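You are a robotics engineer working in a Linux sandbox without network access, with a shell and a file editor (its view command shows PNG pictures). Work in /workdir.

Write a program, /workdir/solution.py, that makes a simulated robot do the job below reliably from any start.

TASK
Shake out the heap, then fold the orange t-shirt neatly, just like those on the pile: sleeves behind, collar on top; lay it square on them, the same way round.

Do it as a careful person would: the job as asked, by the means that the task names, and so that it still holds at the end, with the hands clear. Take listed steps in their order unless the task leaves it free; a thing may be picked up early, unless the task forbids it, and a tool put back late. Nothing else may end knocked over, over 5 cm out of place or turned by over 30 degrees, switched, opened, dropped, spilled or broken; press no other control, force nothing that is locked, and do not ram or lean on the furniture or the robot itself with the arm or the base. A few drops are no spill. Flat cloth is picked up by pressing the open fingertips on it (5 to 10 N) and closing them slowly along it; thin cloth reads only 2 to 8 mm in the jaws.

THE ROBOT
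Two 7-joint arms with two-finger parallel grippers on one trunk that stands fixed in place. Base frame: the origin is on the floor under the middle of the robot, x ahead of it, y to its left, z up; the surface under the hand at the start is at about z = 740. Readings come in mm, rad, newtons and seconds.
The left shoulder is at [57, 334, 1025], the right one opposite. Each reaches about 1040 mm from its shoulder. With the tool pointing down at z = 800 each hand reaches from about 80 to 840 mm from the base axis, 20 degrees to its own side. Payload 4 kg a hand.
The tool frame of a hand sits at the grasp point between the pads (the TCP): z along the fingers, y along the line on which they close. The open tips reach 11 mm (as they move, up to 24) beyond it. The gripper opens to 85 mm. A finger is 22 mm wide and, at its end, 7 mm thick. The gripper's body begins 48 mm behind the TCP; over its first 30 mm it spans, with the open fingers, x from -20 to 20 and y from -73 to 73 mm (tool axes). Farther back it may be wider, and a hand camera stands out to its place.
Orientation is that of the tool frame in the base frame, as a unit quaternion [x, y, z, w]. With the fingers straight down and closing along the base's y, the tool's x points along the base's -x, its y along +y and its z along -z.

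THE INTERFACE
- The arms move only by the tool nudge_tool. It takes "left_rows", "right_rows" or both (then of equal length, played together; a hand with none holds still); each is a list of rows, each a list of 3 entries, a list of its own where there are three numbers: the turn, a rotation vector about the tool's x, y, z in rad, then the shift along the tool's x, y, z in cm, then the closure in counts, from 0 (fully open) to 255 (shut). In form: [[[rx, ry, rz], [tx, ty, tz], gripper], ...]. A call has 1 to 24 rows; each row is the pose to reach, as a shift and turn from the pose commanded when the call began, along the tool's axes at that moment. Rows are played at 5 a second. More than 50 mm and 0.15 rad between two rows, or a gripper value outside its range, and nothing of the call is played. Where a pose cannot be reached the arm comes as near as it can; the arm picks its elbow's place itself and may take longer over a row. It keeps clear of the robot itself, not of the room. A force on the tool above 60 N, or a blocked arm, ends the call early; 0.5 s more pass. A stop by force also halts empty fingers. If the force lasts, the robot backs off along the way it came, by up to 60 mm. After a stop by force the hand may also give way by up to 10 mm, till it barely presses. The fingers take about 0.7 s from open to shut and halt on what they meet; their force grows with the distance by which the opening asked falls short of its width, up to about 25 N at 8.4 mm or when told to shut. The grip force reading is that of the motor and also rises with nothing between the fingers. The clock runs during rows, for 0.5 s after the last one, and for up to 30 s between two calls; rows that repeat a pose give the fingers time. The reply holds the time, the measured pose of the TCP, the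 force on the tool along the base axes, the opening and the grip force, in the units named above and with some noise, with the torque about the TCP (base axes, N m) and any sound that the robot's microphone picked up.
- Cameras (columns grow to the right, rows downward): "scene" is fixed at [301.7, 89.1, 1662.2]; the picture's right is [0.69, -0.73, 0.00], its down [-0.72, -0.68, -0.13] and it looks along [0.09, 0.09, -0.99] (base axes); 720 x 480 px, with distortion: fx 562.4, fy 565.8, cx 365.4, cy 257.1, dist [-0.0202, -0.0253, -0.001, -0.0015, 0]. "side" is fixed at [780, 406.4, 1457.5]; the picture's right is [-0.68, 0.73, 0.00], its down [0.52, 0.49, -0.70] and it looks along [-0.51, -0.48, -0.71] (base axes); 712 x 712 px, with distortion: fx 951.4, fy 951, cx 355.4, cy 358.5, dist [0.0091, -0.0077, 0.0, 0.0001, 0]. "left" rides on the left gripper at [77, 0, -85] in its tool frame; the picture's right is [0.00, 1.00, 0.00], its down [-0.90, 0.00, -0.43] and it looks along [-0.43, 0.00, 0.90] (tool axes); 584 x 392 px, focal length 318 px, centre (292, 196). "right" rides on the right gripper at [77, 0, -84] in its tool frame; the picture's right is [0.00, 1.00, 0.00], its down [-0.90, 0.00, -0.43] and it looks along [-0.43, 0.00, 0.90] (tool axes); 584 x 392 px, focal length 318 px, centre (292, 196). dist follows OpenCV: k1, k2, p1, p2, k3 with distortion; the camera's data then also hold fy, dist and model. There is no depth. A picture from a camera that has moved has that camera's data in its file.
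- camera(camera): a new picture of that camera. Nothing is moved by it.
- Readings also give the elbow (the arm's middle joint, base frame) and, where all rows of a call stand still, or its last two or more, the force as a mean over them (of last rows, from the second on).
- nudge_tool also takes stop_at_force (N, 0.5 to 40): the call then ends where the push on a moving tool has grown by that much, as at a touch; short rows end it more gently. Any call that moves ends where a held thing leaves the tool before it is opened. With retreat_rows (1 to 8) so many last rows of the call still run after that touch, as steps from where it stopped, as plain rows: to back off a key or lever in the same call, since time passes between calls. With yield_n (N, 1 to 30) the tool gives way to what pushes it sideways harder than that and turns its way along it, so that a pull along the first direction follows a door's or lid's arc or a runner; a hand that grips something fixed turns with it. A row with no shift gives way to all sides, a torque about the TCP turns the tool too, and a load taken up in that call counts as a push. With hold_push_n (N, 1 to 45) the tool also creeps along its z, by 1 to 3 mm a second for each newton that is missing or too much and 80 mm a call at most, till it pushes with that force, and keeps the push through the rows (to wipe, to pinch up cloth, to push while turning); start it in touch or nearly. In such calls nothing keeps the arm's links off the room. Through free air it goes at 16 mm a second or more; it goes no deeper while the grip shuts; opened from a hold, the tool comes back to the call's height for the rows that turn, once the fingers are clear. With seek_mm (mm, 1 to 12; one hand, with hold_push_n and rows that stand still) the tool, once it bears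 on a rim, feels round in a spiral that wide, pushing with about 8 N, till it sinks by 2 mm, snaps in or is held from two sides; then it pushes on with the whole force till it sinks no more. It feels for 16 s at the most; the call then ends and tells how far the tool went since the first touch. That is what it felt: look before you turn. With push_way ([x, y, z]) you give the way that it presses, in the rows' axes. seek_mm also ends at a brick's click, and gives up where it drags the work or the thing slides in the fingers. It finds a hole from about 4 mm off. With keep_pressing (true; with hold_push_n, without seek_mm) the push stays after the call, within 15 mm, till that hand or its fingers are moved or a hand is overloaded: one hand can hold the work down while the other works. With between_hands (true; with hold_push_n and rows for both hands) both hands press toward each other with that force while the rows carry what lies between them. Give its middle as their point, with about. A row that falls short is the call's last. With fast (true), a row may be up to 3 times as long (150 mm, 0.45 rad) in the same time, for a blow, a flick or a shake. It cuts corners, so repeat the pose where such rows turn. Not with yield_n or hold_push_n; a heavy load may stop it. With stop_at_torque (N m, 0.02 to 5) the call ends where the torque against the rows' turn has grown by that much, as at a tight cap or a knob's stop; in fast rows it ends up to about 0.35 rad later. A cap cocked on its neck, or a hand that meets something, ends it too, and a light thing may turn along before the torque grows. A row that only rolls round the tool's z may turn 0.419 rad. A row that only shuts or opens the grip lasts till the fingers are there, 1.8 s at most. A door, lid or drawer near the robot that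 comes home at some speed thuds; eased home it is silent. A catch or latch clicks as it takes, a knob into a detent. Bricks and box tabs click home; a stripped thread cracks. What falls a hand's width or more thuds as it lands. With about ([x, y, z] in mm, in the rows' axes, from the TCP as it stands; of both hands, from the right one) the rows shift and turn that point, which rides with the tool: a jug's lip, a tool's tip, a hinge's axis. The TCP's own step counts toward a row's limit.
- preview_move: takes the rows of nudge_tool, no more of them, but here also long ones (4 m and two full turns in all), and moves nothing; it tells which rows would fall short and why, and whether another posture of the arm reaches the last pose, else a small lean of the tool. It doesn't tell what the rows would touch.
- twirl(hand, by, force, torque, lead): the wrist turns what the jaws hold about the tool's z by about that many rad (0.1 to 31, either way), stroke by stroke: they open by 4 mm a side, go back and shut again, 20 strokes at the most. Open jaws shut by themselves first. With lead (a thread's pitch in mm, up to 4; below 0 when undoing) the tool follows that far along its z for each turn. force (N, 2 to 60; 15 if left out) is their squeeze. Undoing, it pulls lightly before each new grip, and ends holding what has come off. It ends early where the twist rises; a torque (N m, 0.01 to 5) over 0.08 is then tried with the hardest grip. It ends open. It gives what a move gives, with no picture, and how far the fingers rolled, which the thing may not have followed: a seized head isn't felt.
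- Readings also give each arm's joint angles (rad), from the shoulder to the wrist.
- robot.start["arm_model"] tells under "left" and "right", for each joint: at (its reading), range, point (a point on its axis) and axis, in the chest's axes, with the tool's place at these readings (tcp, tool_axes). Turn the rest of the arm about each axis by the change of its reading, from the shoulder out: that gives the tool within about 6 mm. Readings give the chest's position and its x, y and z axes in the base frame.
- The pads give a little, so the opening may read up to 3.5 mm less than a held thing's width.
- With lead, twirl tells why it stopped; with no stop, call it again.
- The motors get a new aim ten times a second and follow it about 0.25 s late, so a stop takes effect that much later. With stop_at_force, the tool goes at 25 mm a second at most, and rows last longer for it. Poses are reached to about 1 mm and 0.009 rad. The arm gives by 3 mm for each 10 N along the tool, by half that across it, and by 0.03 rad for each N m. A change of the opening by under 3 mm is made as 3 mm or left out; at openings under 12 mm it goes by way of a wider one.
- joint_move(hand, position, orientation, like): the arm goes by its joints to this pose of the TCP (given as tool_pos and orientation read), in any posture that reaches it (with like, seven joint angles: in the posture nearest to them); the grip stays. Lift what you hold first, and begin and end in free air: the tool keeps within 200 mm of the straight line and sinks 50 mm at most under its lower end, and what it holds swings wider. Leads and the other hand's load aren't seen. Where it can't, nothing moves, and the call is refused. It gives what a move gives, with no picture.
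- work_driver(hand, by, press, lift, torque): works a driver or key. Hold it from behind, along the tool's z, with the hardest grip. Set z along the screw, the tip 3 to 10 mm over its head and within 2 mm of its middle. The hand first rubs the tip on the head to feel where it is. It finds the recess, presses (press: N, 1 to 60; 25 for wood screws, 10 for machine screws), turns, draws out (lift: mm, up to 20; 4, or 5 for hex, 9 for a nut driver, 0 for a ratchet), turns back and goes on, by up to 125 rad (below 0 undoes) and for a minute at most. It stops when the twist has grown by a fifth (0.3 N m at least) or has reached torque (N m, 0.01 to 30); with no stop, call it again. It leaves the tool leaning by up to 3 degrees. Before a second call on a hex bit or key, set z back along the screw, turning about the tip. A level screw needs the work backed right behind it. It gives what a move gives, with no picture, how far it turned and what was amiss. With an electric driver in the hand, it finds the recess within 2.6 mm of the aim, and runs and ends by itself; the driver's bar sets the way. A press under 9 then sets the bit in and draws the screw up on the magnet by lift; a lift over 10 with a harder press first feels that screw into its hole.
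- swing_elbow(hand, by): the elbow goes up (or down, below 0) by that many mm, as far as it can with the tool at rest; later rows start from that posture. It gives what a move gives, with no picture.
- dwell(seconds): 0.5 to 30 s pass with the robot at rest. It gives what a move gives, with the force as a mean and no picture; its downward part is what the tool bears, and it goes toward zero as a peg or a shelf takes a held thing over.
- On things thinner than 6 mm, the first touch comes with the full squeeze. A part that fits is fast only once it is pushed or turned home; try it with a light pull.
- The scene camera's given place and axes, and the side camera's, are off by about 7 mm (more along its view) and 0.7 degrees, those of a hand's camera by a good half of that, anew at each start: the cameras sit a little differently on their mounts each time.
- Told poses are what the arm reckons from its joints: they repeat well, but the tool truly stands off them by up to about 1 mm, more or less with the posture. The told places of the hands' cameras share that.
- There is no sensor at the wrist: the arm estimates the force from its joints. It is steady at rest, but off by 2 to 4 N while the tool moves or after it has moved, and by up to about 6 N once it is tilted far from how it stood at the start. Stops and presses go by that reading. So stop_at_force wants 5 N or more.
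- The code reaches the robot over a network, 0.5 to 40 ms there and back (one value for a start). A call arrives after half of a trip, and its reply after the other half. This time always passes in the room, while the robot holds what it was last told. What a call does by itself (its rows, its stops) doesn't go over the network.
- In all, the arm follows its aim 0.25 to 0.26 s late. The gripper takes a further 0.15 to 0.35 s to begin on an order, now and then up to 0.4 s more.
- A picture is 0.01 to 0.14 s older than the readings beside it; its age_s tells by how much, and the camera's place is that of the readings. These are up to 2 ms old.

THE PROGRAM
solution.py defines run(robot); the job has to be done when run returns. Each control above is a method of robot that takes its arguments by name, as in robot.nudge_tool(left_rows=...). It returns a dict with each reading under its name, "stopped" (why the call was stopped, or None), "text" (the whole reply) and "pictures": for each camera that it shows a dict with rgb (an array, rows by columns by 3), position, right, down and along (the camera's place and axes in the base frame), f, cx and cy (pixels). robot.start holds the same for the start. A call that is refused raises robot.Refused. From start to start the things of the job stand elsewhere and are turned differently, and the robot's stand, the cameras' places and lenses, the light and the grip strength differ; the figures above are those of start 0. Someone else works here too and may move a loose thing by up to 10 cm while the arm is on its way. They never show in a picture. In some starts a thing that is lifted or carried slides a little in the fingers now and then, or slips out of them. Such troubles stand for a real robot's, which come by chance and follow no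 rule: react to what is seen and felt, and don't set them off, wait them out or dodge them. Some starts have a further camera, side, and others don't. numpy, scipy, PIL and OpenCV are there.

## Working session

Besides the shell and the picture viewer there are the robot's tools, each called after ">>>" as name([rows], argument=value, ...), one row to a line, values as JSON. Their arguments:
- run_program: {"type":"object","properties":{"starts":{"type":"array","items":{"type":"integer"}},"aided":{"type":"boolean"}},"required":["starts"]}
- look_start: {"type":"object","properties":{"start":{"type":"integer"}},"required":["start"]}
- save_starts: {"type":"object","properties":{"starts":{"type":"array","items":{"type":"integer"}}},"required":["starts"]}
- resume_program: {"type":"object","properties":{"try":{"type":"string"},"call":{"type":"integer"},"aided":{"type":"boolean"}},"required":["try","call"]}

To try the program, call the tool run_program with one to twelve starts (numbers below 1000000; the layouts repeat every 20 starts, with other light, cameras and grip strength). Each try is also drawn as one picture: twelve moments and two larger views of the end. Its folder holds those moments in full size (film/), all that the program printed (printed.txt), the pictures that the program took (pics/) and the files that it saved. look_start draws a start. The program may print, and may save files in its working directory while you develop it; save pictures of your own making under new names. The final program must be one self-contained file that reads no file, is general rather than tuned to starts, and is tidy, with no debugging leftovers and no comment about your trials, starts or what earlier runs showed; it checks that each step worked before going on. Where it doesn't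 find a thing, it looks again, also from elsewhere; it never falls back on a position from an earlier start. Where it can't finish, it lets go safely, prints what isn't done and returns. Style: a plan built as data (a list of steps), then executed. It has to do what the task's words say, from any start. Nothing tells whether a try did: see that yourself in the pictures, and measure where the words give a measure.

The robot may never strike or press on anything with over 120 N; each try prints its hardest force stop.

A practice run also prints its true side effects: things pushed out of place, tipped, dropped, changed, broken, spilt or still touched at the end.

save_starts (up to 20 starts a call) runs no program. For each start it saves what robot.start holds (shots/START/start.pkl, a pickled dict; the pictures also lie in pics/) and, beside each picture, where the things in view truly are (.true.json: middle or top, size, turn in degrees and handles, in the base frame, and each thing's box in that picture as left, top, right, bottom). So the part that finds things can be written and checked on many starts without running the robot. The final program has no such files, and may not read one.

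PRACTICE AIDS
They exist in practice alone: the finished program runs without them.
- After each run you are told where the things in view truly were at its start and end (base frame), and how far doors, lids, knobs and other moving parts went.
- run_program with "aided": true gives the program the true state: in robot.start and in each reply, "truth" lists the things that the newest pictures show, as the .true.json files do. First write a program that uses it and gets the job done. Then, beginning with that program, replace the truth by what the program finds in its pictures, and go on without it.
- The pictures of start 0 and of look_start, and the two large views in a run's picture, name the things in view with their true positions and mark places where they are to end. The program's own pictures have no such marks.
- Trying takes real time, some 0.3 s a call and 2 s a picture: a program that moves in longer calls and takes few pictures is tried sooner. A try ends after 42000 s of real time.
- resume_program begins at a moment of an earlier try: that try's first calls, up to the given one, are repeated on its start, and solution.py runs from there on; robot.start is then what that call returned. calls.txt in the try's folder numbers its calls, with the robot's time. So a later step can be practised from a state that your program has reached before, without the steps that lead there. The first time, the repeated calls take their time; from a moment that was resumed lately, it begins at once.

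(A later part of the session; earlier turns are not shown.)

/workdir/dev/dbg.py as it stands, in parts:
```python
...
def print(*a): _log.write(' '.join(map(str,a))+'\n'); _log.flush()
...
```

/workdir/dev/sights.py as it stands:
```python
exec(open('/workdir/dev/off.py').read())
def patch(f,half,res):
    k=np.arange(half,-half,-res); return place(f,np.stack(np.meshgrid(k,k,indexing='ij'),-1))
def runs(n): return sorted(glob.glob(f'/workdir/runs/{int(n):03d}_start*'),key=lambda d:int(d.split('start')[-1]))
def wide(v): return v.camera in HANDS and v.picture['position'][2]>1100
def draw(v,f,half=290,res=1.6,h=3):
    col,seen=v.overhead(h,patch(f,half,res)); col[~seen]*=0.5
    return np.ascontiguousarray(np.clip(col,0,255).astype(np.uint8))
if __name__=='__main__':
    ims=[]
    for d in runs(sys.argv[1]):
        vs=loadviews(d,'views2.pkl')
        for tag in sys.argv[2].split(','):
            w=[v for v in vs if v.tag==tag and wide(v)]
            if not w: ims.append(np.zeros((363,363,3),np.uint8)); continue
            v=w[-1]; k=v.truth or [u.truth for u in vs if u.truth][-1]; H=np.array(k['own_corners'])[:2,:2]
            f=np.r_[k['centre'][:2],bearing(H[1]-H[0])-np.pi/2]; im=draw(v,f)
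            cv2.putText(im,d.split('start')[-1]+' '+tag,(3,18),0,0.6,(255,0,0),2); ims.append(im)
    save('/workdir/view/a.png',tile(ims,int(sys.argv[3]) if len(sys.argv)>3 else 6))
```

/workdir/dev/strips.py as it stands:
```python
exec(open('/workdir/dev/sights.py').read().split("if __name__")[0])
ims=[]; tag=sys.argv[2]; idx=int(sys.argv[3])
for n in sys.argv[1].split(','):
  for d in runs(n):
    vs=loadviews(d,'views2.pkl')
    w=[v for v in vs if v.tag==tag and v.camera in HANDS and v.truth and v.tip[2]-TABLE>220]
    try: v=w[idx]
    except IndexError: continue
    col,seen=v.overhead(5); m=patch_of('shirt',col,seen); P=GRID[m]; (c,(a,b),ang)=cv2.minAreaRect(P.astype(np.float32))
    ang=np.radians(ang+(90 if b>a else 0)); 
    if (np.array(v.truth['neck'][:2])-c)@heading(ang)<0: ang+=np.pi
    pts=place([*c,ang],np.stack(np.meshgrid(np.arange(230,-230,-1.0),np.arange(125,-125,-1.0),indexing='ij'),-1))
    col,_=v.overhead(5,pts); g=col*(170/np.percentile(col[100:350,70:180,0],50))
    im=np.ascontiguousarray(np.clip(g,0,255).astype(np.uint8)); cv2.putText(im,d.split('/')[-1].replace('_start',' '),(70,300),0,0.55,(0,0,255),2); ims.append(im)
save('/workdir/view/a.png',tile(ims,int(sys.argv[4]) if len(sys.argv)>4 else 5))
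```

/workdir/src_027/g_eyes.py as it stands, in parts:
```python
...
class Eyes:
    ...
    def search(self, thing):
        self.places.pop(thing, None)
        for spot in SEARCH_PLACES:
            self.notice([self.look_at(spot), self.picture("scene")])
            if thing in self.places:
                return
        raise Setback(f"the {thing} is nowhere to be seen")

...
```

>>> run_program(starts=[49,50,51,52,53,54,55,56,57,58,59,60], aided=true)

```text
start 49: the program ran to its end; ended at 277 s after 126 calls; force stops 0; side effects: none; picture: runs/029_start49/film.png
truly, at the start (base frame, mm): small orange t-shirt middle [525.0, -381.0, 772.0], its own corners (two of the hem, then the upper outer ends) [[600.0, -358.0, 741.0], [532.0, -383.0, 741.0], [453.0, -298.0, 741.0], [597.0, -443.0, 741.0]], the middle of its top edge [438.0, -380.0, 745.0], 21% lying open; squeezer beaker middle [586.0, -21.0, 787.0], turned -87.0 degrees; squeezer cone middle [546.0, -127.0, 773.0], turned -87.0 degrees; pip ring middle [633.0, -122.0, 759.0], turned -87.0 degrees; squeezer board middle [648.0, -66.0, 746.0], turned -87.0 degrees; squeezer strainer middle [711.0, -9.0, 765.0], turned -87.0 degrees; squeezer cover middle [736.0, -121.0, 785.0], turned -87.0 degrees; folded teal t-shirt middle [575.0, -848.0, 783.0], turned -74.0 degrees
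truly, at the end (base frame, mm): small orange t-shirt middle [530.0, -795.0, 792.0], its own corners (two of the hem, then the upper outer ends) [[513.0, -667.0, 749.0], [593.0, -726.0, 754.0], [569.0, -926.0, 804.0], [491.0, -742.0, 755.0]], the middle of its top edge [644.0, -785.0, 795.0], 32% lying open; folded teal t-shirt middle [576.0, -848.0, 783.0], turned -74.0 degrees; folded blue t-shirt middle [585.0, -835.0, 762.0], turned -77.0 degrees; linen board middle [579.0, -842.0, 746.0], turned -75.0 degrees

start 50: the program ran to its end; ended at 321 s after 127 calls; force stops 0; side effects: none; picture: runs/029_start50/film.png
truly, at the start (base frame, mm): small orange t-shirt middle [572.0, -113.0, 772.0], its own corners (two of the hem, then the upper outer ends) [[650.0, -128.0, 741.0], [578.0, -118.0, 741.0], [548.0, -5.0, 741.0], [607.0, -201.0, 741.0]], the middle of its top edge [496.0, -70.0, 745.0], 21% lying open; squeezer cone middle [600.0, 202.0, 773.0], turned -96.0 degrees; folded teal t-shirt middle [498.0, -463.0, 783.0], turned -92.0 degrees; squeezer beaker middle [655.0, 301.0, 787.0], turned -96.0 degrees; folded blue t-shirt middle [511.0, -458.0, 762.0], turned -95.0 degrees; pip ring middle [686.0, 193.0, 759.0], turned -96.0 degrees; linen board middle [504.0, -459.0, 746.0], turned -93.0 degrees; squeezer board middle [710.0, 247.0, 746.0], turned -96.0 degrees; squeezer cover middle [788.0, 178.0, 785.0], turned -96.0 degrees; squeezer strainer middle [780.0, 293.0, 765.0], turned -96.0 degrees
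truly, at the end (base frame, mm): small orange t-shirt middle [487.0, -342.0, 776.0], its own corners (two of the hem, then the upper outer ends) [[568.0, -227.0, 751.0], [557.0, -299.0, 753.0], [437.0, -571.0, 795.0], [463.0, -258.0, 758.0]], the middle of its top edge [586.0, -374.0, 788.0], 38% lying open; folded teal t-shirt middle [493.0, -466.0, 783.0], turned -93.0 degrees; folded blue t-shirt middle [504.0, -460.0, 762.0], turned -96.0 degrees; linen board middle [504.0, -437.0, 746.0], turned -93.0 degrees; squeezer beaker middle [655.0, 301.0, 787.0], turned -96.0 degrees

start 51: the program ran to its end; ended at 322 s after 122 calls; force stops 0; side effects: none; picture: runs/029_start51/film.png
truly, at the start (base frame, mm): small orange t-shirt middle [407.0, 59.0, 772.0], its own corners (two of the hem, then the upper outer ends) [[486.0, 58.0, 741.0], [414.0, 55.0, 741.0], [365.0, 161.0, 741.0], [457.0, -22.0, 741.0]], the middle of its top edge [325.0, 88.0, 745.0], 20% lying open; squeezer cone middle [499.0, 331.0, 773.0], turned -95.0 degrees; pip ring middle [586.0, 323.0, 759.0], turned -95.0 degrees; squeezer beaker middle [554.0, 431.0, 787.0], turned -95.0 degrees; squeezer cover middle [688.0, 309.0, 785.0], turned -95.0 degrees; squeezer board middle [609.0, 377.0, 746.0], turned -95.0 degrees; squeezer strainer middle [679.0, 424.0, 765.0], turned -95.0 degrees; folded teal t-shirt middle [384.0, -392.0, 783.0], turned -109.0 degrees; folded blue t-shirt middle [393.0, -393.0, 762.0], turned -112.0 degrees; linen board middle [390.0, -389.0, 746.0], turned -110.0 degrees
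truly, at the end (base frame, mm): small orange t-shirt middle [369.0, -391.0, 806.0], its own corners (two of the hem, then the upper outer ends) [[441.0, -379.0, 802.0], [431.0, -456.0, 803.0], [388.0, -440.0, 806.0], [411.0, -347.0, 803.0]], the middle of its top edge [478.0, -423.0, 795.0], 29% lying open; folded teal t-shirt middle [384.0, -392.0, 783.0], turned -109.0 degrees; folded blue t-shirt middle [393.0, -393.0, 762.0], turned -112.0 degrees; linen board middle [390.0, -389.0, 746.0], turned -110.0 degrees; squeezer cone middle [499.0, 331.0, 773.0], turned -95.0 degrees; squeezer beaker middle [554.0, 431.0, 787.0], turned -95.0 degrees; pip ring middle [586.0, 323.0, 759.0], turned -95.0 degrees; squeezer board middle [609.0, 377.0, 746.0], turned -95.0 degrees; squeezer strainer middle [679.0, 424.0, 765.0], turned -95.0 degrees

start 52: the program ran to its end; ended at 348 s after 127 calls; force stops 0; side effects: none; picture: runs/029_start52/film.png
truly, at the start (base frame, mm): small orange t-shirt middle [395.0, 395.0, 772.0], its own corners (two of the hem, then the upper outer ends) [[474.0, 387.0, 741.0], [401.0, 390.0, 741.0], [361.0, 500.0, 741.0], [437.0, 310.0, 741.0]], the middle of its top edge [315.0, 430.0, 745.0], 21% lying open; folded teal t-shirt middle [421.0, -41.0, 783.0], turned -80.0 degrees; folded blue t-shirt middle [432.0, -29.0, 762.0], turned -83.0 degrees; linen board middle [425.0, -36.0, 746.0], turned -81.0 degrees; squeezer cone middle [433.0, 629.0, 773.0], turned -90.0 degrees; pip ring middle [520.0, 628.0, 759.0], turned -90.0 degrees; squeezer cover middle [623.0, 624.0, 785.0], turned -90.0 degrees; squeezer beaker middle [479.0, 732.0, 787.0], turned -90.0 degrees; squeezer board middle [539.0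, 684.0, 746.0], turned -90.0 degrees; squeezer strainer middle [604.0, 737.0, 765.0], turned -90.0 degrees
truly, at the end (base frame, mm): small orange t-shirt middle [409.0, -51.0, 808.0], its own corners (two of the hem, then the upper outer ends) [[467.0, 1.0, 805.0], [497.0, -63.0, 802.0], [433.0, -126.0, 819.0], [436.0, -8.0, 801.0]], the middle of its top edge [522.0, -32.0, 795.0], 27% lying open; folded teal t-shirt middle [421.0, -41.0, 783.0], turned -80.0 degrees; folded blue t-shirt middle [432.0, -29.0, 762.0], turned -83.0 degrees; linen board middle [425.0, -36.0, 746.0], turned -81.0 degrees; squeezer cone middle [433.0, 629.0, 773.0], turned -90.0 degrees; pip ring middle [520.0, 628.0, 759.0], turned -90.0 degrees; squeezer cover middle [625.0, 637.0, 785.0], turned -92.0 degrees; squeezer beaker middle [479.0, 732.0, 787.0], turned -90.0 degrees

start 53: the program ran to its end; ended at 303 s after 117 calls; force stops 0; side effects: none; picture: runs/029_start53/film.png
truly, at the start (base frame, mm): small orange t-shirt middle [469.0, 25.0, 772.0], its own corners (two of the hem, then the upper outer ends) [[545.0, 49.0, 741.0], [477.0, 23.0, 741.0], [397.0, 108.0, 741.0], [542.0, -36.0, 741.0]], the middle of its top edge [382.0, 26.0, 745.0], 20% lying open; squeezer cone middle [506.0, 251.0, 773.0], turned -90.0 degrees; squeezer beaker middle [550.0, 356.0, 787.0], turned -90.0 degrees; pip ring middle [593.0, 252.0, 759.0], turned -90.0 degrees; squeezer cover middle [696.0, 249.0, 785.0], turned -90.0 degrees; squeezer board middle [611.0, 308.0, 746.0], turned -90.0 degrees; folded teal t-shirt middle [476.0, -476.0, 783.0], turned -82.0 degrees; folded blue t-shirt middle [488.0, -466.0, 762.0], turned -85.0 degrees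; squeezer strainer middle [675.0, 362.0, 765.0], turned -90.0 degrees; linen board middle [481.0, -471.0, 746.0], turned -83.0 degrees
truly, at the end (base frame, mm): small orange t-shirt middle [462.0, -477.0, 808.0], its own corners (two of the hem, then the upper outer ends) [[534.0, -423.0, 805.0], [528.0, -516.0, 806.0], [525.0, -520.0, 813.0], [455.0, -385.0, 803.0]], the middle of its top edge [569.0, -456.0, 795.0], 27% lying open; folded teal t-shirt middle [477.0, -476.0, 783.0], turned -82.0 degrees; folded blue t-shirt middle [488.0, -466.0, 762.0], turned -85.0 degrees; linen board middle [481.0, -471.0, 746.0], turned -83.0 degrees; squeezer beaker middle [550.0, 356.0, 787.0], turned -90.0 degrees; squeezer cone middle [506.0, 251.0, 773.0], turned -90.0 degrees; squeezer board middle [611.0, 308.0, 746.0], turned -90.0 degrees; pip ring middle [593.0, 252.0, 759.0], turned -90.0 degrees; squeezer strainer middle [675.0, 362.0, 765.0], turned -90.0 degrees

start 54: the program ran to its end; ended at 185 s after 80 calls; force stops 0; side effects: none; picture: runs/029_start54/film.png
truly, at the start (base frame, mm): small orange t-shirt middle [570.0, -464.0, 772.0], its own corners (two of the hem, then the upper outer ends) [[649.0, -453.0, 741.0], [577.0, -467.0, 741.0], [513.0, -370.0, 741.0], [631.0, -536.0, 741.0]], the middle of its top edge [485.0, -448.0, 745.0], 21% lying open; folded teal t-shirt middle [529.0, -830.0, 783.0], turned -111.0 degrees; folded blue t-shirt middle [538.0, -831.0, 762.0], turned -113.0 degrees; linen board middle [535.0, -828.0, 746.0], turned -112.0 degrees; squeezer cone middle [590.0, -172.0, 773.0], turned -96.0 degrees; squeezer beaker middle [646.0, -73.0, 787.0], turned -96.0 degrees; pip ring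 middle [677.0, -181.0, 759.0], turned -96.0 degrees; squeezer board middle [700.0, -127.0, 746.0], turned -96.0 degrees
truly, at the end (base frame, mm): small orange t-shirt middle [595.0, -491.0, 749.0], its own corners (two of the hem, then the upper outer ends) [[412.0, -560.0, 769.0], [381.0, -471.0, 762.0], [658.0, -486.0, 768.0], [680.0, -521.0, 752.0]], the middle of its top edge [789.0, -440.0, 742.0], 48% lying open

start 55: the program ran to its end; ended at 150 s after 65 calls; force stops 0; side effects: small tee is still touched; picture: runs/029_start55/film.png
truly, at the start (base frame, mm): small orange t-shirt middle [530.0, -412.0, 772.0], its own corners (two of the hem, then the upper outer ends) [[572.0, -479.0, 741.0], [530.0, -419.0, 741.0], [592.0, -321.0, 741.0], [489.0, -497.0, 741.0]], the middle of its top edge [509.0, -327.0, 745.0], 21% lying open; folded teal t-shirt middle [210.0, -686.0, 783.0], turned -146.0 degrees; folded blue t-shirt middle [216.0, -695.0, 762.0], turned -148.0 degrees; linen board middle [217.0, -688.0, 746.0], turned -147.0 degrees; squeezer cone middle [748.0, -315.0, 773.0], turned -142.0 degrees; pip ring middle [802.0, -383.0, 759.0], turned -142.0 degrees
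truly, at the end (base frame, mm): small orange t-shirt middle [494.0, -481.0, 746.0], its own corners (two of the hem, then the upper outer ends) [[373.0, -684.0, 757.0], [238.0, -488.0, 747.0], [479.0, -299.0, 741.0], [596.0, -485.0, 752.0]], the middle of its top edge [668.0, -389.0, 751.0], 73% lying open; folded blue t-shirt middle [216.0, -695.0, 762.0], turned -148.0 degrees; linen board middle [217.0, -688.0, 746.0], turned -147.0 degrees; folded teal t-shirt middle [210.0, -686.0, 783.0], turned -146.0 degrees

start 56: the program ran to its end; ended at 326 s after 120 calls; force stops 0; side effects: none; picture: runs/029_start56/film.png
truly, at the start (base frame, mm): small orange t-shirt middle [641.0, -28.0, 772.0], its own corners (two of the hem, then the upper outer ends) [[713.0, -60.0, 741.0], [645.0, -34.0, 741.0], [642.0, 82.0, 741.0], [654.0, -121.0, 741.0]], the middle of its top edge [577.0, 31.0, 745.0], 21% lying open; folded teal t-shirt middle [607.0, -394.0, 783.0], turned -78.0 degrees; folded blue t-shirt middle [617.0, -383.0, 762.0], turned -81.0 degrees; linen board middle [611.0, -389.0, 746.0], turned -79.0 degrees
truly, at the end (base frame, mm): small orange t-shirt middle [588.0, -423.0, 807.0], its own corners (two of the hem, then the upper outer ends) [[628.0, -310.0, 803.0], [675.0, -461.0, 801.0], [614.0, -481.0, 803.0], [569.0, -339.0, 811.0]], the middle of its top edge [695.0, -379.0, 795.0], 29% lying open; folded teal t-shirt middle [607.0, -422.0, 783.0], turned -80.0 degrees; folded blue t-shirt middle [617.0, -403.0, 762.0], turned -83.0 degrees; linen board middle [609.0, -402.0, 746.0], turned -82.0 degrees

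start 57: the program ran to its end; ended at 274 s after 126 calls; force stops 0; side effects: none; picture: runs/029_start57/film.png
truly, at the start (base frame, mm): small orange t-shirt middle [575.0, -528.0, 772.0], its own corners (two of the hem, then the upper outer ends) [[617.0, -596.0, 741.0], [576.0, -536.0, 741.0], [639.0, -438.0, 741.0], [533.0, -613.0, 741.0]], the middle of its top edge [556.0, -444.0, 745.0], 20% lying open; folded teal t-shirt middle [303.0, -740.0, 783.0], turned -139.0 degrees; folded blue t-shirt middle [309.0, -747.0, 762.0], turned -141.0 degrees; linen board middle [310.0, -741.0, 746.0], turned -140.0 degrees
truly, at the end (base frame, mm): small orange t-shirt middle [297.0, -715.0, 796.0], its own corners (two of the hem, then the upper outer ends) [[417.0, -706.0, 760.0], [223.0, -827.0, 795.0], [250.0, -775.0, 798.0], [331.0, -684.0, 793.0]], the middle of its top edge [397.0, -788.0, 796.0], 33% lying open; folded teal t-shirt middle [264.0, -764.0, 783.0], turned -142.0 degrees; folded blue t-shirt middle [279.0, -765.0, 762.0], turned -143.0 degrees; linen board middle [299.0, -747.0, 746.0], turned -139.0 degrees

start 58: the program ran to its end; ended at 192 s after 81 calls; force stops 0; side effects: none; picture: runs/029_start58/film.png
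truly, at the start (base frame, mm): small orange t-shirt middle [451.0, 421.0, 772.0], its own corners (two of the hem, then the upper outer ends) [[487.0, 492.0, 741.0], [457.0, 425.0, 741.0], [341.0, 429.0, 741.0], [545.0, 430.0, 741.0]], the middle of its top edge [389.0, 361.0, 745.0], 21% lying open; squeezer cone middle [319.0, 687.0, 773.0], turned -50.0 degrees; pip ring middle [386.0, 743.0, 759.0], turned -50.0 degrees; squeezer cover middle [467.0, 807.0, 785.0], turned -50.0 degrees; squeezer beaker middle [287.0, 796.0, 787.0], turned -50.0 degrees; squeezer board middle [364.0, 798.0, 746.0], turned -50.0 degrees
truly, at the end (base frame, mm): small orange t-shirt middle [557.0, 449.0, 750.0], its own corners (two of the hem, then the upper outer ends) [[432.0, 625.0, 783.0], [505.0, 657.0, 760.0], [653.0, 374.0, 755.0], [600.0, 353.0, 773.0]], the middle of its top edge [639.0, 270.0, 742.0], 47% lying open

start 59: the program ran to its end; ended at 111 s after 38 calls; force stops 0; side effects: small tee is still touched; picture: runs/029_start59/film.png
truly, at the start (base frame, mm): small orange t-shirt middle [614.0, 86.0, 772.0], its own corners (two of the hem, then the upper outer ends) [[693.0, 82.0, 741.0], [620.0, 82.0, 741.0], [575.0, 190.0, 741.0], [660.0, 4.0, 741.0]], the middle of its top edge [533.0, 118.0, 745.0], 21% lying open; squeezer cone middle [675.0, 340.0, 773.0], turned -94.0 degrees; folded teal t-shirt middle [557.0, -363.0, 783.0], turned -83.0 degrees; folded blue t-shirt middle [569.0, -352.0, 762.0], turned -86.0 degrees; linen board middle [562.0, -358.0, 746.0], turned -85.0 degrees; squeezer beaker middle [727.0, 440.0, 787.0], turned -94.0 degrees; pip ring middle [761.0, 333.0, 759.0], turned -94.0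 degrees; squeezer board middle [784.0, 388.0, 746.0], turned -94.0 degrees; squeezer cover middle [864.0, 322.0, 785.0], turned -94.0 degrees; squeezer strainer middle [852.0, 436.0, 765.0], turned -94.0 degrees
truly, at the end (base frame, mm): small orange t-shirt middle [594.0, -134.0, 999.0], its own corners (two of the hem, then the upper outer ends) [[718.0, -144.0, 796.0], [430.0, -100.0, 852.0], [409.0, -102.0, 1127.0], [788.0, -178.0, 1098.0]], the middle of its top edge [564.0, -165.0, 988.0], 19% lying open

start 60: the program ran to its end; ended at 316 s after 120 calls; force stops 0; side effects: none; picture: runs/029_start60/film.png
truly, at the start (base frame, mm): small orange t-shirt middle [448.0, 87.0, 772.0], its own corners (two of the hem, then the upper outer ends) [[527.0, 85.0, 741.0], [454.0, 83.0, 741.0], [408.0, 190.0, 741.0], [496.0, 6.0, 741.0]], the middle of its top edge [366.0, 118.0, 745.0], 20% lying open; squeezer cone middle [451.0, 319.0, 773.0], turned -87.0 degrees; pip ring middle [538.0, 324.0, 759.0], turned -87.0 degrees; squeezer cover middle [641.0, 326.0, 785.0], turned -87.0 degrees; squeezer beaker middle [490.0, 425.0, 787.0], turned -87.0 degrees; squeezer board middle [553.0, 381.0, 746.0], turned -87.0 degrees; folded teal t-shirt middle [461.0, -328.0, 783.0], turned -82.0 degrees; squeezer strainer middle [615.0, 438.0, 765.0], turned -87.0 degrees; folded blue t-shirt middle [472.0, -320.0, 762.0], turned -85.0 degrees; linen board middle [465.0, -322.0, 746.0], turned -84.0 degrees
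truly, at the end (base frame, mm): small orange t-shirt middle [443.0, -332.0, 807.0], its own corners (two of the hem, then the upper outer ends) [[509.0, -314.0, 803.0], [501.0, -350.0, 801.0], [467.0, -348.0, 806.0], [441.0, -256.0, 810.0]], the middle of its top edge [553.0, -303.0, 795.0], 29% lying open; folded teal t-shirt middle [461.0, -328.0, 783.0], turned -82.0 degrees; folded blue t-shirt middle [472.0, -320.0, 762.0], turned -85.0 degrees; squeezer beaker middle [490.0, 425.0, 787.0], turned -87.0 degrees; linen board middle [465.0, -322.0, 746.0], turned -84.0 degrees; squeezer cone middle [451.0, 319.0, 773.0], turned -87.0 degrees; pip ring middle [538.0, 324.0, 759.0], turned -87.0 degrees; squeezer board middle [553.0, 381.0, 746.0], turned -87.0 degrees; squeezer strainer middle [615.0, 438.0, 765.0], turned -87.0 degrees; squeezer cover middle [641.0, 326.0, 785.0], turned -87.0 degrees
```

```bash
cd /workdir && cat > dev/brief.py <<'EOF'
import sys,glob,re
# one compact block per start: pinch widths, warnings, setbacks, results
for d in sorted(glob.glob(f'/workdir/runs/{int(sys.argv[1]):03d}_start*'),key=lambda d:int(d.split('start')[-1])):
    out=[]; 
    for l in open(d+'/log.txt'):
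        l=l.strip()
        if l.startswith('=='): out.append('|'+l[3:].replace('fold_','').replace('_out','').replace('in_','').replace('lay_on_','').replace('survey',''))
        elif re.match(r'\[ *\d+\] pinch',l): out.append('w'+'/'.join(w for w in re.findall(r' w([\d.]+)',l) if float(w)<80))
        elif l.startswith('changes'):
            m=max(map(float,re.findall(r'\(([\d.]+)\)',l)))
            if m>500: out.append(f'chg{m:.0f}')
        elif l.startswith('flat'): out.append('m'+re.search(r'\] ([\d.]+)',l).group(1)[:4])
        elif l.startswith('push'): out.append('push')
        elif l.startswith(('both','spread ','shake ')): out.append('c'+l.split()[1][:4])
        elif l.startswith('half '): out.append('c'+l.split()[3][:4])
        elif l.startswith('!move') and 'fast' not in l: out.append(l[:l.index('}')+1][:110])
        elif l.startswith(('SETBACK','on pile','NOTE')): out.append(l[:110])
    print(d.split('start')[-1],' '.join(out))
EOF
python dev/brief.py 29; python dev/strips.py 29 fold_in_half 0 5
```

```text
49 | |shake c3.63 w4.1/3.2 |spread c10.4 w3.2/3.2 |side m2.08 c100. w4.1 w3.5 |side m2.98 c1.23 chg2008 w2.7/4.1 |half m3.70 c2.31 w3.5/1.9 |line_up push !move stopped in row 9 (right hand): the held thing left the tool; the commanded pose is now the measured one  push !move stopped in row 9 (right hand): the held thing left the tool; the commanded pose is now the measured one  |pile w6.8 |inspect SETBACK the front of the folded shirt does not show
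50 | |shake c1.93 w4.3/4.0 |spread c5.46 w2.6/3.6 |side m6.18 c0.95 w4.0/3.3 |side m4.35 c0.52 w6.3/4.0 |half m4.02 c3.08 w3.6/6.3 |line_up push !move stopped in row 9 (right hand): the held thing left the tool; the commanded pose is now the measured one  push !move stopped in row 9 (right hand): the held thing left the tool; the commanded pose is now the measured one  |pile !move stopped in row 6 (right hand): the held thing left the tool; the commanded pose is now the measured one  w64.4/14.5 |inspect SETBACK the front of the folded shirt does not show
51 | |shake c1.89 w4.1/4.3 |spread c3.87 w2.7/3.2 |side m3.06 c0.78 w3.2/2.7 |side m2.68 c0.27 w3.5/3.5 !move None {'left': 2, 'right': 33} |half m3.12 c0.95 w4.9/5.7 |line_up push !move stopped in row 9 (right hand): the held thing left the tool; the commanded pose is now the measured one  |pile chg1528 w6.5 |inspect on pile [-1.16 -0.42] 1.8573176660065096
52 | |shake c2.75 w3.8/3.2 |spread c5.74 w4.5/3.5 |side m1.91 c0.64 w3.5/3.5 |side m3.51 c0.55 w3.8/3.8 |half m4.40 c2.74 w6.1/3.8 |line_up push !move stopped in row 9 (left hand): the held thing left the tool; the commanded pose is now the measured one { |pile chg908 w9.0 |inspect on pile [-1.3   0.17] 4.545507319094611
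53 | |shake c1.34 w3.5/4.7 |spread c3.24 w3.9/3.5 |side m2.98 c0.58 w2.7/3.1 |side m3.39 c0.44 w4.3/4.3 |half m3.64 c0.93 w3.9/3.9 |line_up push |pile chg892 w6.2 |inspect on pile [-5.    3.94] 3.2198208019227974
54 | |shake c7.73 w4.5/4.8 |spread c16.9 w3.2/4.8 !move None {'left': 3, 'right': 19} |side m3.17 c100. w2.8 w3.5 |side m3.67 c1.80 chg1476 w4.5/4.0 |half m3.92 c100. SETBACK the arms have no way to fold the strip in half
55 | |shake c4.19 w2.8/3.8 |spread c11.4 w3.5/3.8 |side m1.95 c100. w3.1 w0.0 SETBACK a pinch did not take enough of the cloth
56 | |shake c2.90 w4.5/3.5 |spread c8.20 w3.8/3.8 |side m2.66 c2.00 w3.8/3.1 |side m2.77 c0.41 w2.4/2.8 !move None {'left': 35, 'right': 58} |half m2.57 c3.47 w5.2/2.8 |line_up push |pile w8.0 |inspect on pile [-5.92  0.85] 4.39869980201811
57 | |shake c5.09 w1.9/4.1 |spread c10.8 w3.0/3.3 |side m4.33 c100. w3.3 w3.0 |side m5.05 c0.98 w4.1/3.0 |half m7.23 c4.45 w4.4/5.5 |line_up push !move stopped in row 9 (right hand): the held thing left the tool; the commanded pose is now the measured one  push !move stopped in row 9 (right hand): the held thing left the tool; the commanded pose is now the measured one  |pile chg1444 w20.7 |inspect on pile [-16.45  17.  ] -87.20039615535754
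58 | |shake c3.77 w3.2/3.2 |spread c8.03 w2.9/3.5 |side m2.69 c100. w3.2 w2.3 |side m3.41 c0.92 w3.2/3.5 !move None {'left': 1, 'right': 15} |half m2.31 c100. SETBACK the arms have no way to fold the strip in half
59 | |shake c2.21 w3.6/2.5 !move a hand fell short {'left': 506, 'right': 496} SETBACK the cloth did not come along: a hand fell short
60 | |shake c5.42 w4.0/3.5 |spread c8.68 w3.5/4.0 |side m1.52 c2.09 w4.0/5.3 |side m2.47 c0.93 w3.5/4.0 !move None {'left': 36, 'right': 37} |half m2.12 c3.60 chg1084 w4.4/4.8 |line_up push !move stopped in row 9 (right hand): the held thing left the tool; the commanded pose is now the measured one  |pile chg1656 w7.7 |inspect on pile [-4.19 -2.94] 3.2004586727213176
```

View /workdir/view/a.png

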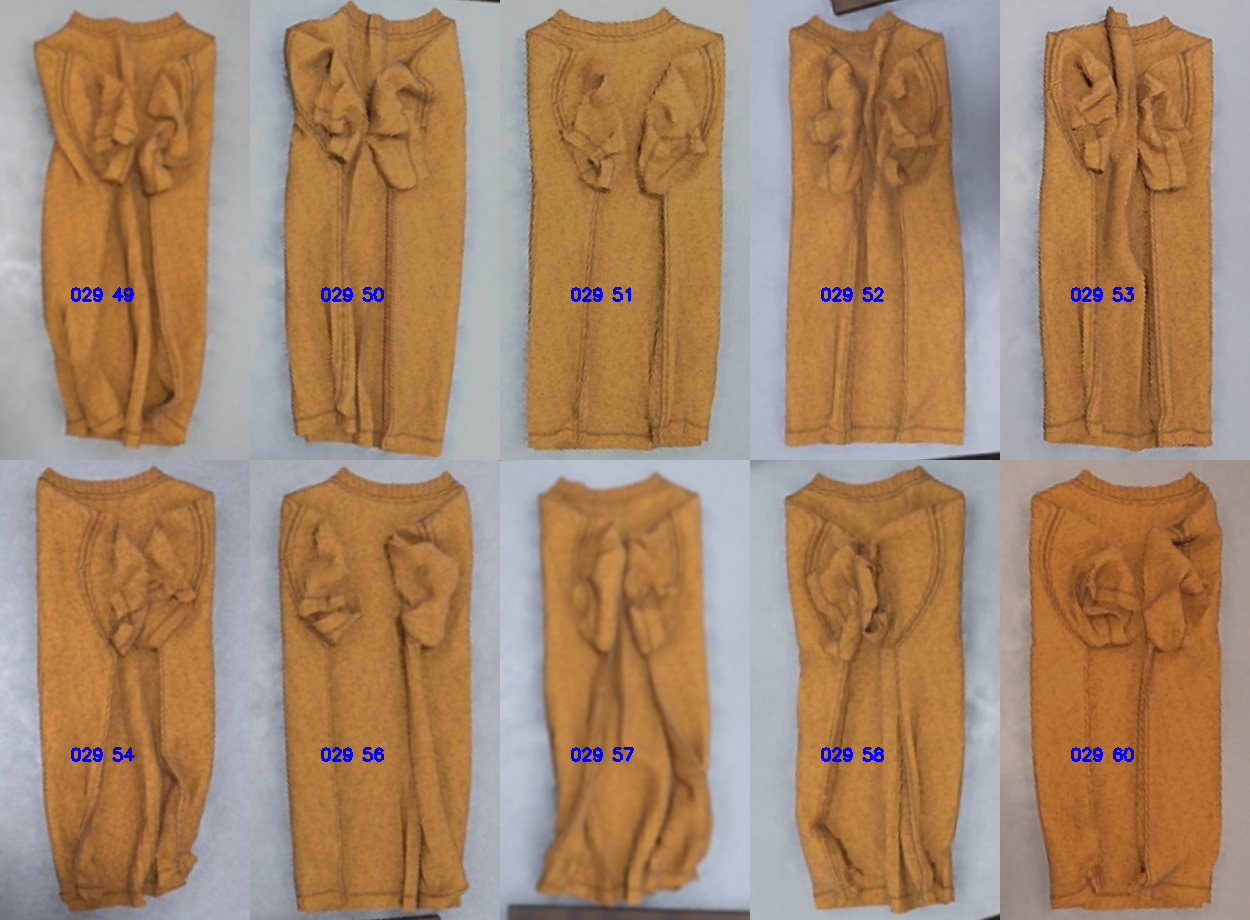

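```bash
cd /workdir && N=310 python dev/stages.py 29 fold_side:0,fold_side:1,fold_side:2,fold_in_half:0 260 4 49,54,55,58; grep -A12 '== shake_out' runs/029_start59/log.txt | cut -c1-250; tail -6 runs/029_start59/calls.txt
```

```text
== shake_out
shake 2.210054131731471 [ 600.   -200.      1.47] [array([577.27, 187.06]), array([668.81,  -4.31])] [array([2.88, 0.  , 0.  , 0.45]), array([-2.62,  0.  ,  0.  ,  0.45])]
[210] approach t 94.5 l p[577 186 849] F[-2.3, 1.2, -0.1] w38.0 r p[669  -3 850] F[0.3, 1.1, 0.7] w38.4
changes [np.float64(0.0), np.float64(0.0)]
[ 20] press t 96.2 l p[578 188 743] F[-2.8, 0.8, 6.0] w38.4 r p[670  -4 745] F[0.5, -0.9, 7.0] w38.4
[129] pinch t 100.9 l p[577 186 743] F[-1.7, -1.9, 9.1] w3.6 r p[669  -4 745] F[0.5, 0.9, 8.0] w2.5
[ 94] carry t 105.3 l p[ 420  -70 1146] F[-0.9, 0.7, 1.1] w3.6 r p[ 803 -107 1146] F[-0.1, -0.3, -0.6] w2.5
   !move None {'left': 36, 'right': 53} fast [ 0.49  0.32 -0.58  1.28  0.27  1.19 -0.7 ] [-2.53 -0.77 -1.98  0.92 -1.06  1.2   0.69]
[ 40] shake t 107.3 l p[ 418  -99 1129] F[-1.4, -1.8, 0.0] w3.6 r p[ 797 -157 1126] F[-0.6, -0.5, -2.0] w2.5
   !move a hand fell short {'left': 506, 'right': 496}  [ 0.51  0.34 -0.58  1.26  0.27  1.21 -0.71] [-2.85 -0.63 -2.82  0.89 -0.34  1.04  0.41]
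[ 57] carry t 110.5 l p[ 417 -105 1126] F[-1.0, 0.7, 1.0] w3.6 r p[ 796 -175 1111] F[-0.5, -1.5, -1.5] w2.5
SETBACK the cloth did not come along: a hand fell short
[  0]  t 110.5 l p[ 417 -105 1126] F[-1.0, 0.7, 1.0] w3.6 r p[ 796 -175 1111] F[-0.5, -1.5, -1.5] w2.5
32 96.2 s nudge_tool
33 100.9 s nudge_tool
34 105.3 s nudge_tool
35 107.3 s nudge_tool
36 110.5 s nudge_tool
37 110.5 s camera
```

View /workdir/view/a.png

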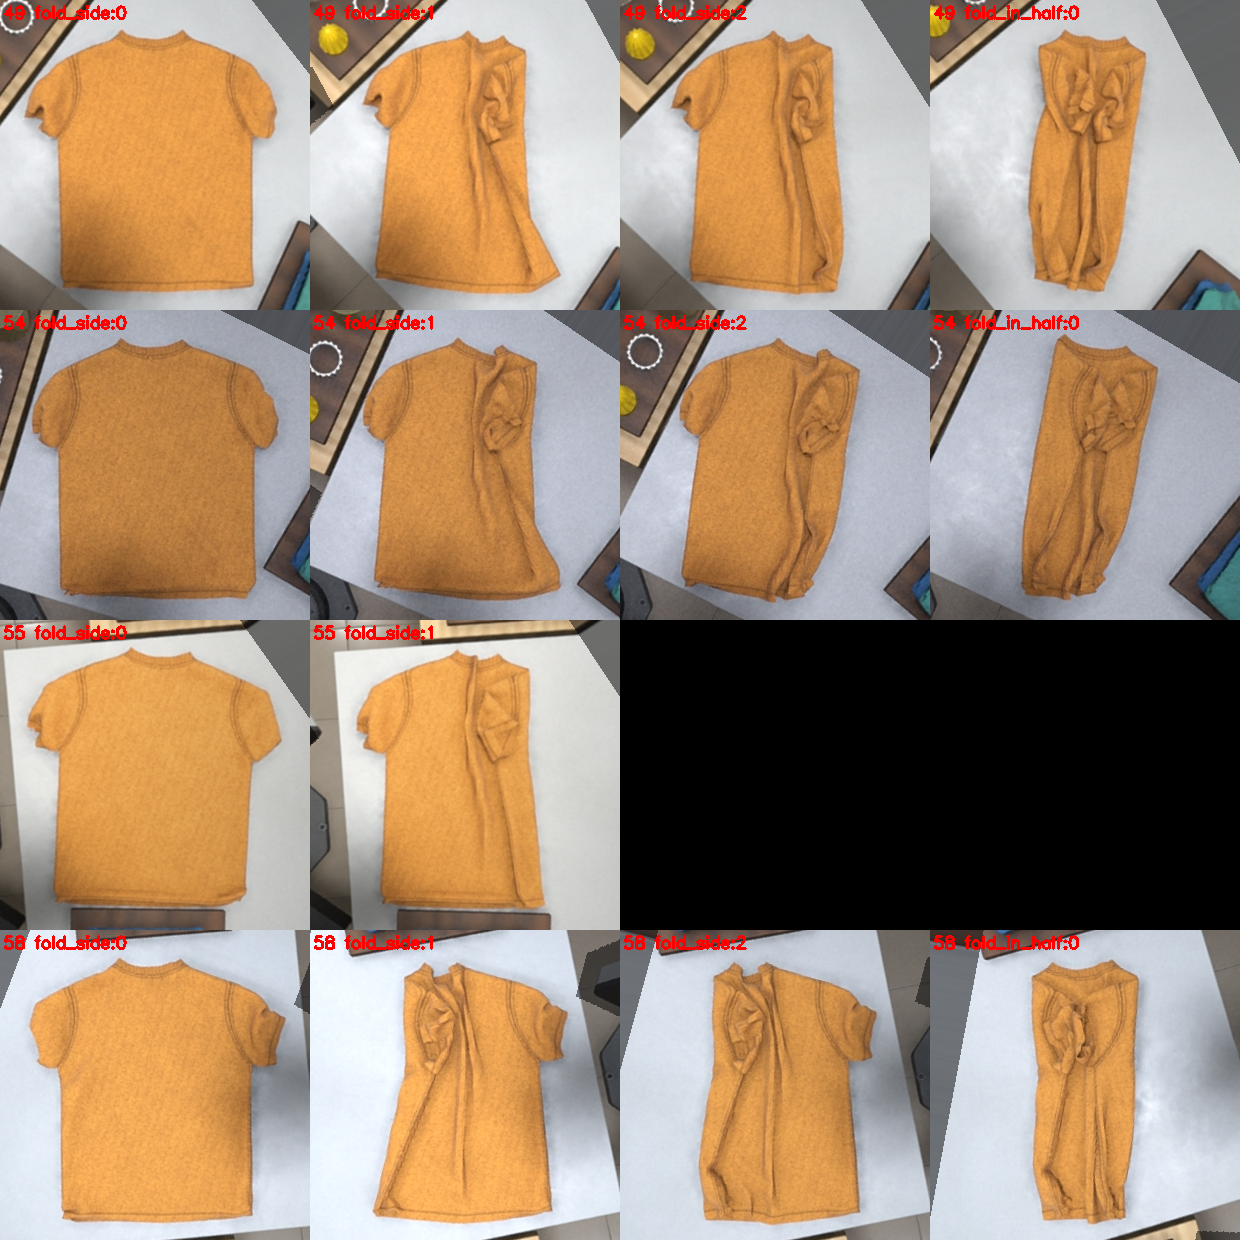

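```bash
cd /workdir && N=255 python dev/stages.py 29 line_up:0,inspect:-1 175 4 49,50,51,52,53,56,57,60; for s in 49 50 56 57; do echo "# $s"; sed -n '/== line_up/,$p' runs/029_start$s/log.txt | grep -E '^beside|^draw|press|pinch|carry' | cut -c1-170 | tail -6; done
```

```text
# 49
[ 71] carry t 250.2 l p[ 380  430 1079] F[1.0, 1.3, 1.0] w85.3 r p[ 498 -597  745] F[-0.1, 0.1, 13.4] w83.7
beside 0.5364347936147169 269.5313362762963 -0.4124809364247967
draw 0.7132692204959694 ['right'] [array([0.  , 0.  , 0.  , 0.45])] [-13.84 208.33] 77.0
[ 16] press t 264.4 l p[ 380  430 1079] F[0.6, 1.8, -1.3] w85.3 r p[ 500 -653  748] F[-0.2, 0.4, 6.9] w56.4
[ 92] pinch t 268.6 l p[ 380  431 1079] F[1.1, 2.0, -1.0] w85.3 r p[ 500 -651  750] F[-2.0, 2.3, 16.7] w6.8
[ 67] carry t 271.5 l p[ 380  430 1079] F[1.6, 1.5, 0.5] w85.3 r p[ 573 -902  807] F[-0.1, -0.2, 0.5] w5.9
# 50
[ 66] carry t 290.7 l p[ 380  430 1080] F[-0.8, -0.4, 0.2] w64.4 r p[ 499 -214  746] F[-1.2, -1.5, 11.0] w82.5
beside -1.7744312230520691 263.7603110808319 -2.8330685468214143
draw 2.4530401509108786 ['right'] [array([0.  , 0.  , 0.  , 0.45])] [-24.42 162.46] 117.0
[ 15] press t 306.6 l p[ 380  430 1080] F[-0.3, -0.7, -0.3] w64.4 r p[ 474 -314  754] F[-3.0, -4.2, 19.9] w60.4
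[ 59] pinch t 310.1 l p[ 380  430 1080] F[-0.9, 0.1, 0.9] w64.4 r p[ 476 -309  750] F[2.2, 2.1, 10.1] w14.5
[ 47] carry t 313.2 l p[ 380  430 1080] F[-0.1, -0.4, 0.9] w64.4 r p[ 463 -567  805] F[2.2, 1.0, -2.1] w3.3
# 56
[113] carry t 297.4 l p[ 377  428 1081] F[0.4, -0.4, -0.5] w85.0 r p[ 554 -165  745] F[3.0, 1.6, 6.4] w81.2
beside -1.0796439070590012 261.789083219128 -3.0629816147835807
draw 1.4769212323984726 ['right'] [array([0.  , 0.  , 0.  , 0.45])] [-19.21 186.7 ] 92.0
[ 16] press t 313.5 l p[ 376  428 1081] F[0.0, -0.3, 0.3] w85.0 r p[ 550 -245  747] F[-1.6, 0.5, 4.5] w56.0
[ 88] pinch t 317.4 l p[ 376  428 1081] F[-0.5, 0.0, -0.5] w85.0 r p[ 551 -241  746] F[-1.4, 1.4, 8.1] w8.0
[ 58] carry t 320.5 l p[ 377  428 1081] F[0.4, -0.4, 0.4] w85.0 r p[ 603 -493  807] F[0.3, 0.4, 1.5] w7.7
# 57
[ 66] carry t 244.6 l p[ 375  431 1082] F[0.5, 2.3, 1.1] w85.1 r p[ 476 -598  745] F[3.5, 2.5, 9.0] w82.5
beside -1.9966236148569152 259.98464906993536 -0.4513824025690567
draw 3.2181332929733744 ['right'] [array([ 0.  , -0.3 ,  0.  ,  0.45])] [-16.26 167.42] 110.0
[ 15] press t 261.2 l p[ 375  431 1082] F[0.9, 2.6, 0.3] w85.1 r p[ 388 -646  751] F[-1.0, -0.5, 9.7] w58.8
[ 79] pinch t 265.6 l p[ 375  431 1082] F[0.6, 1.9, 0.4] w85.1 r p[ 391 -645  750] F[5.1, 1.8, 19.2] w20.7
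[ 52] carry t 268.6 l p[ 375  430 1082] F[1.7, 1.8, 0.0] w85.1 r p[ 187 -804  805] F[0.9, 0.7, 0.5] w4.1
```

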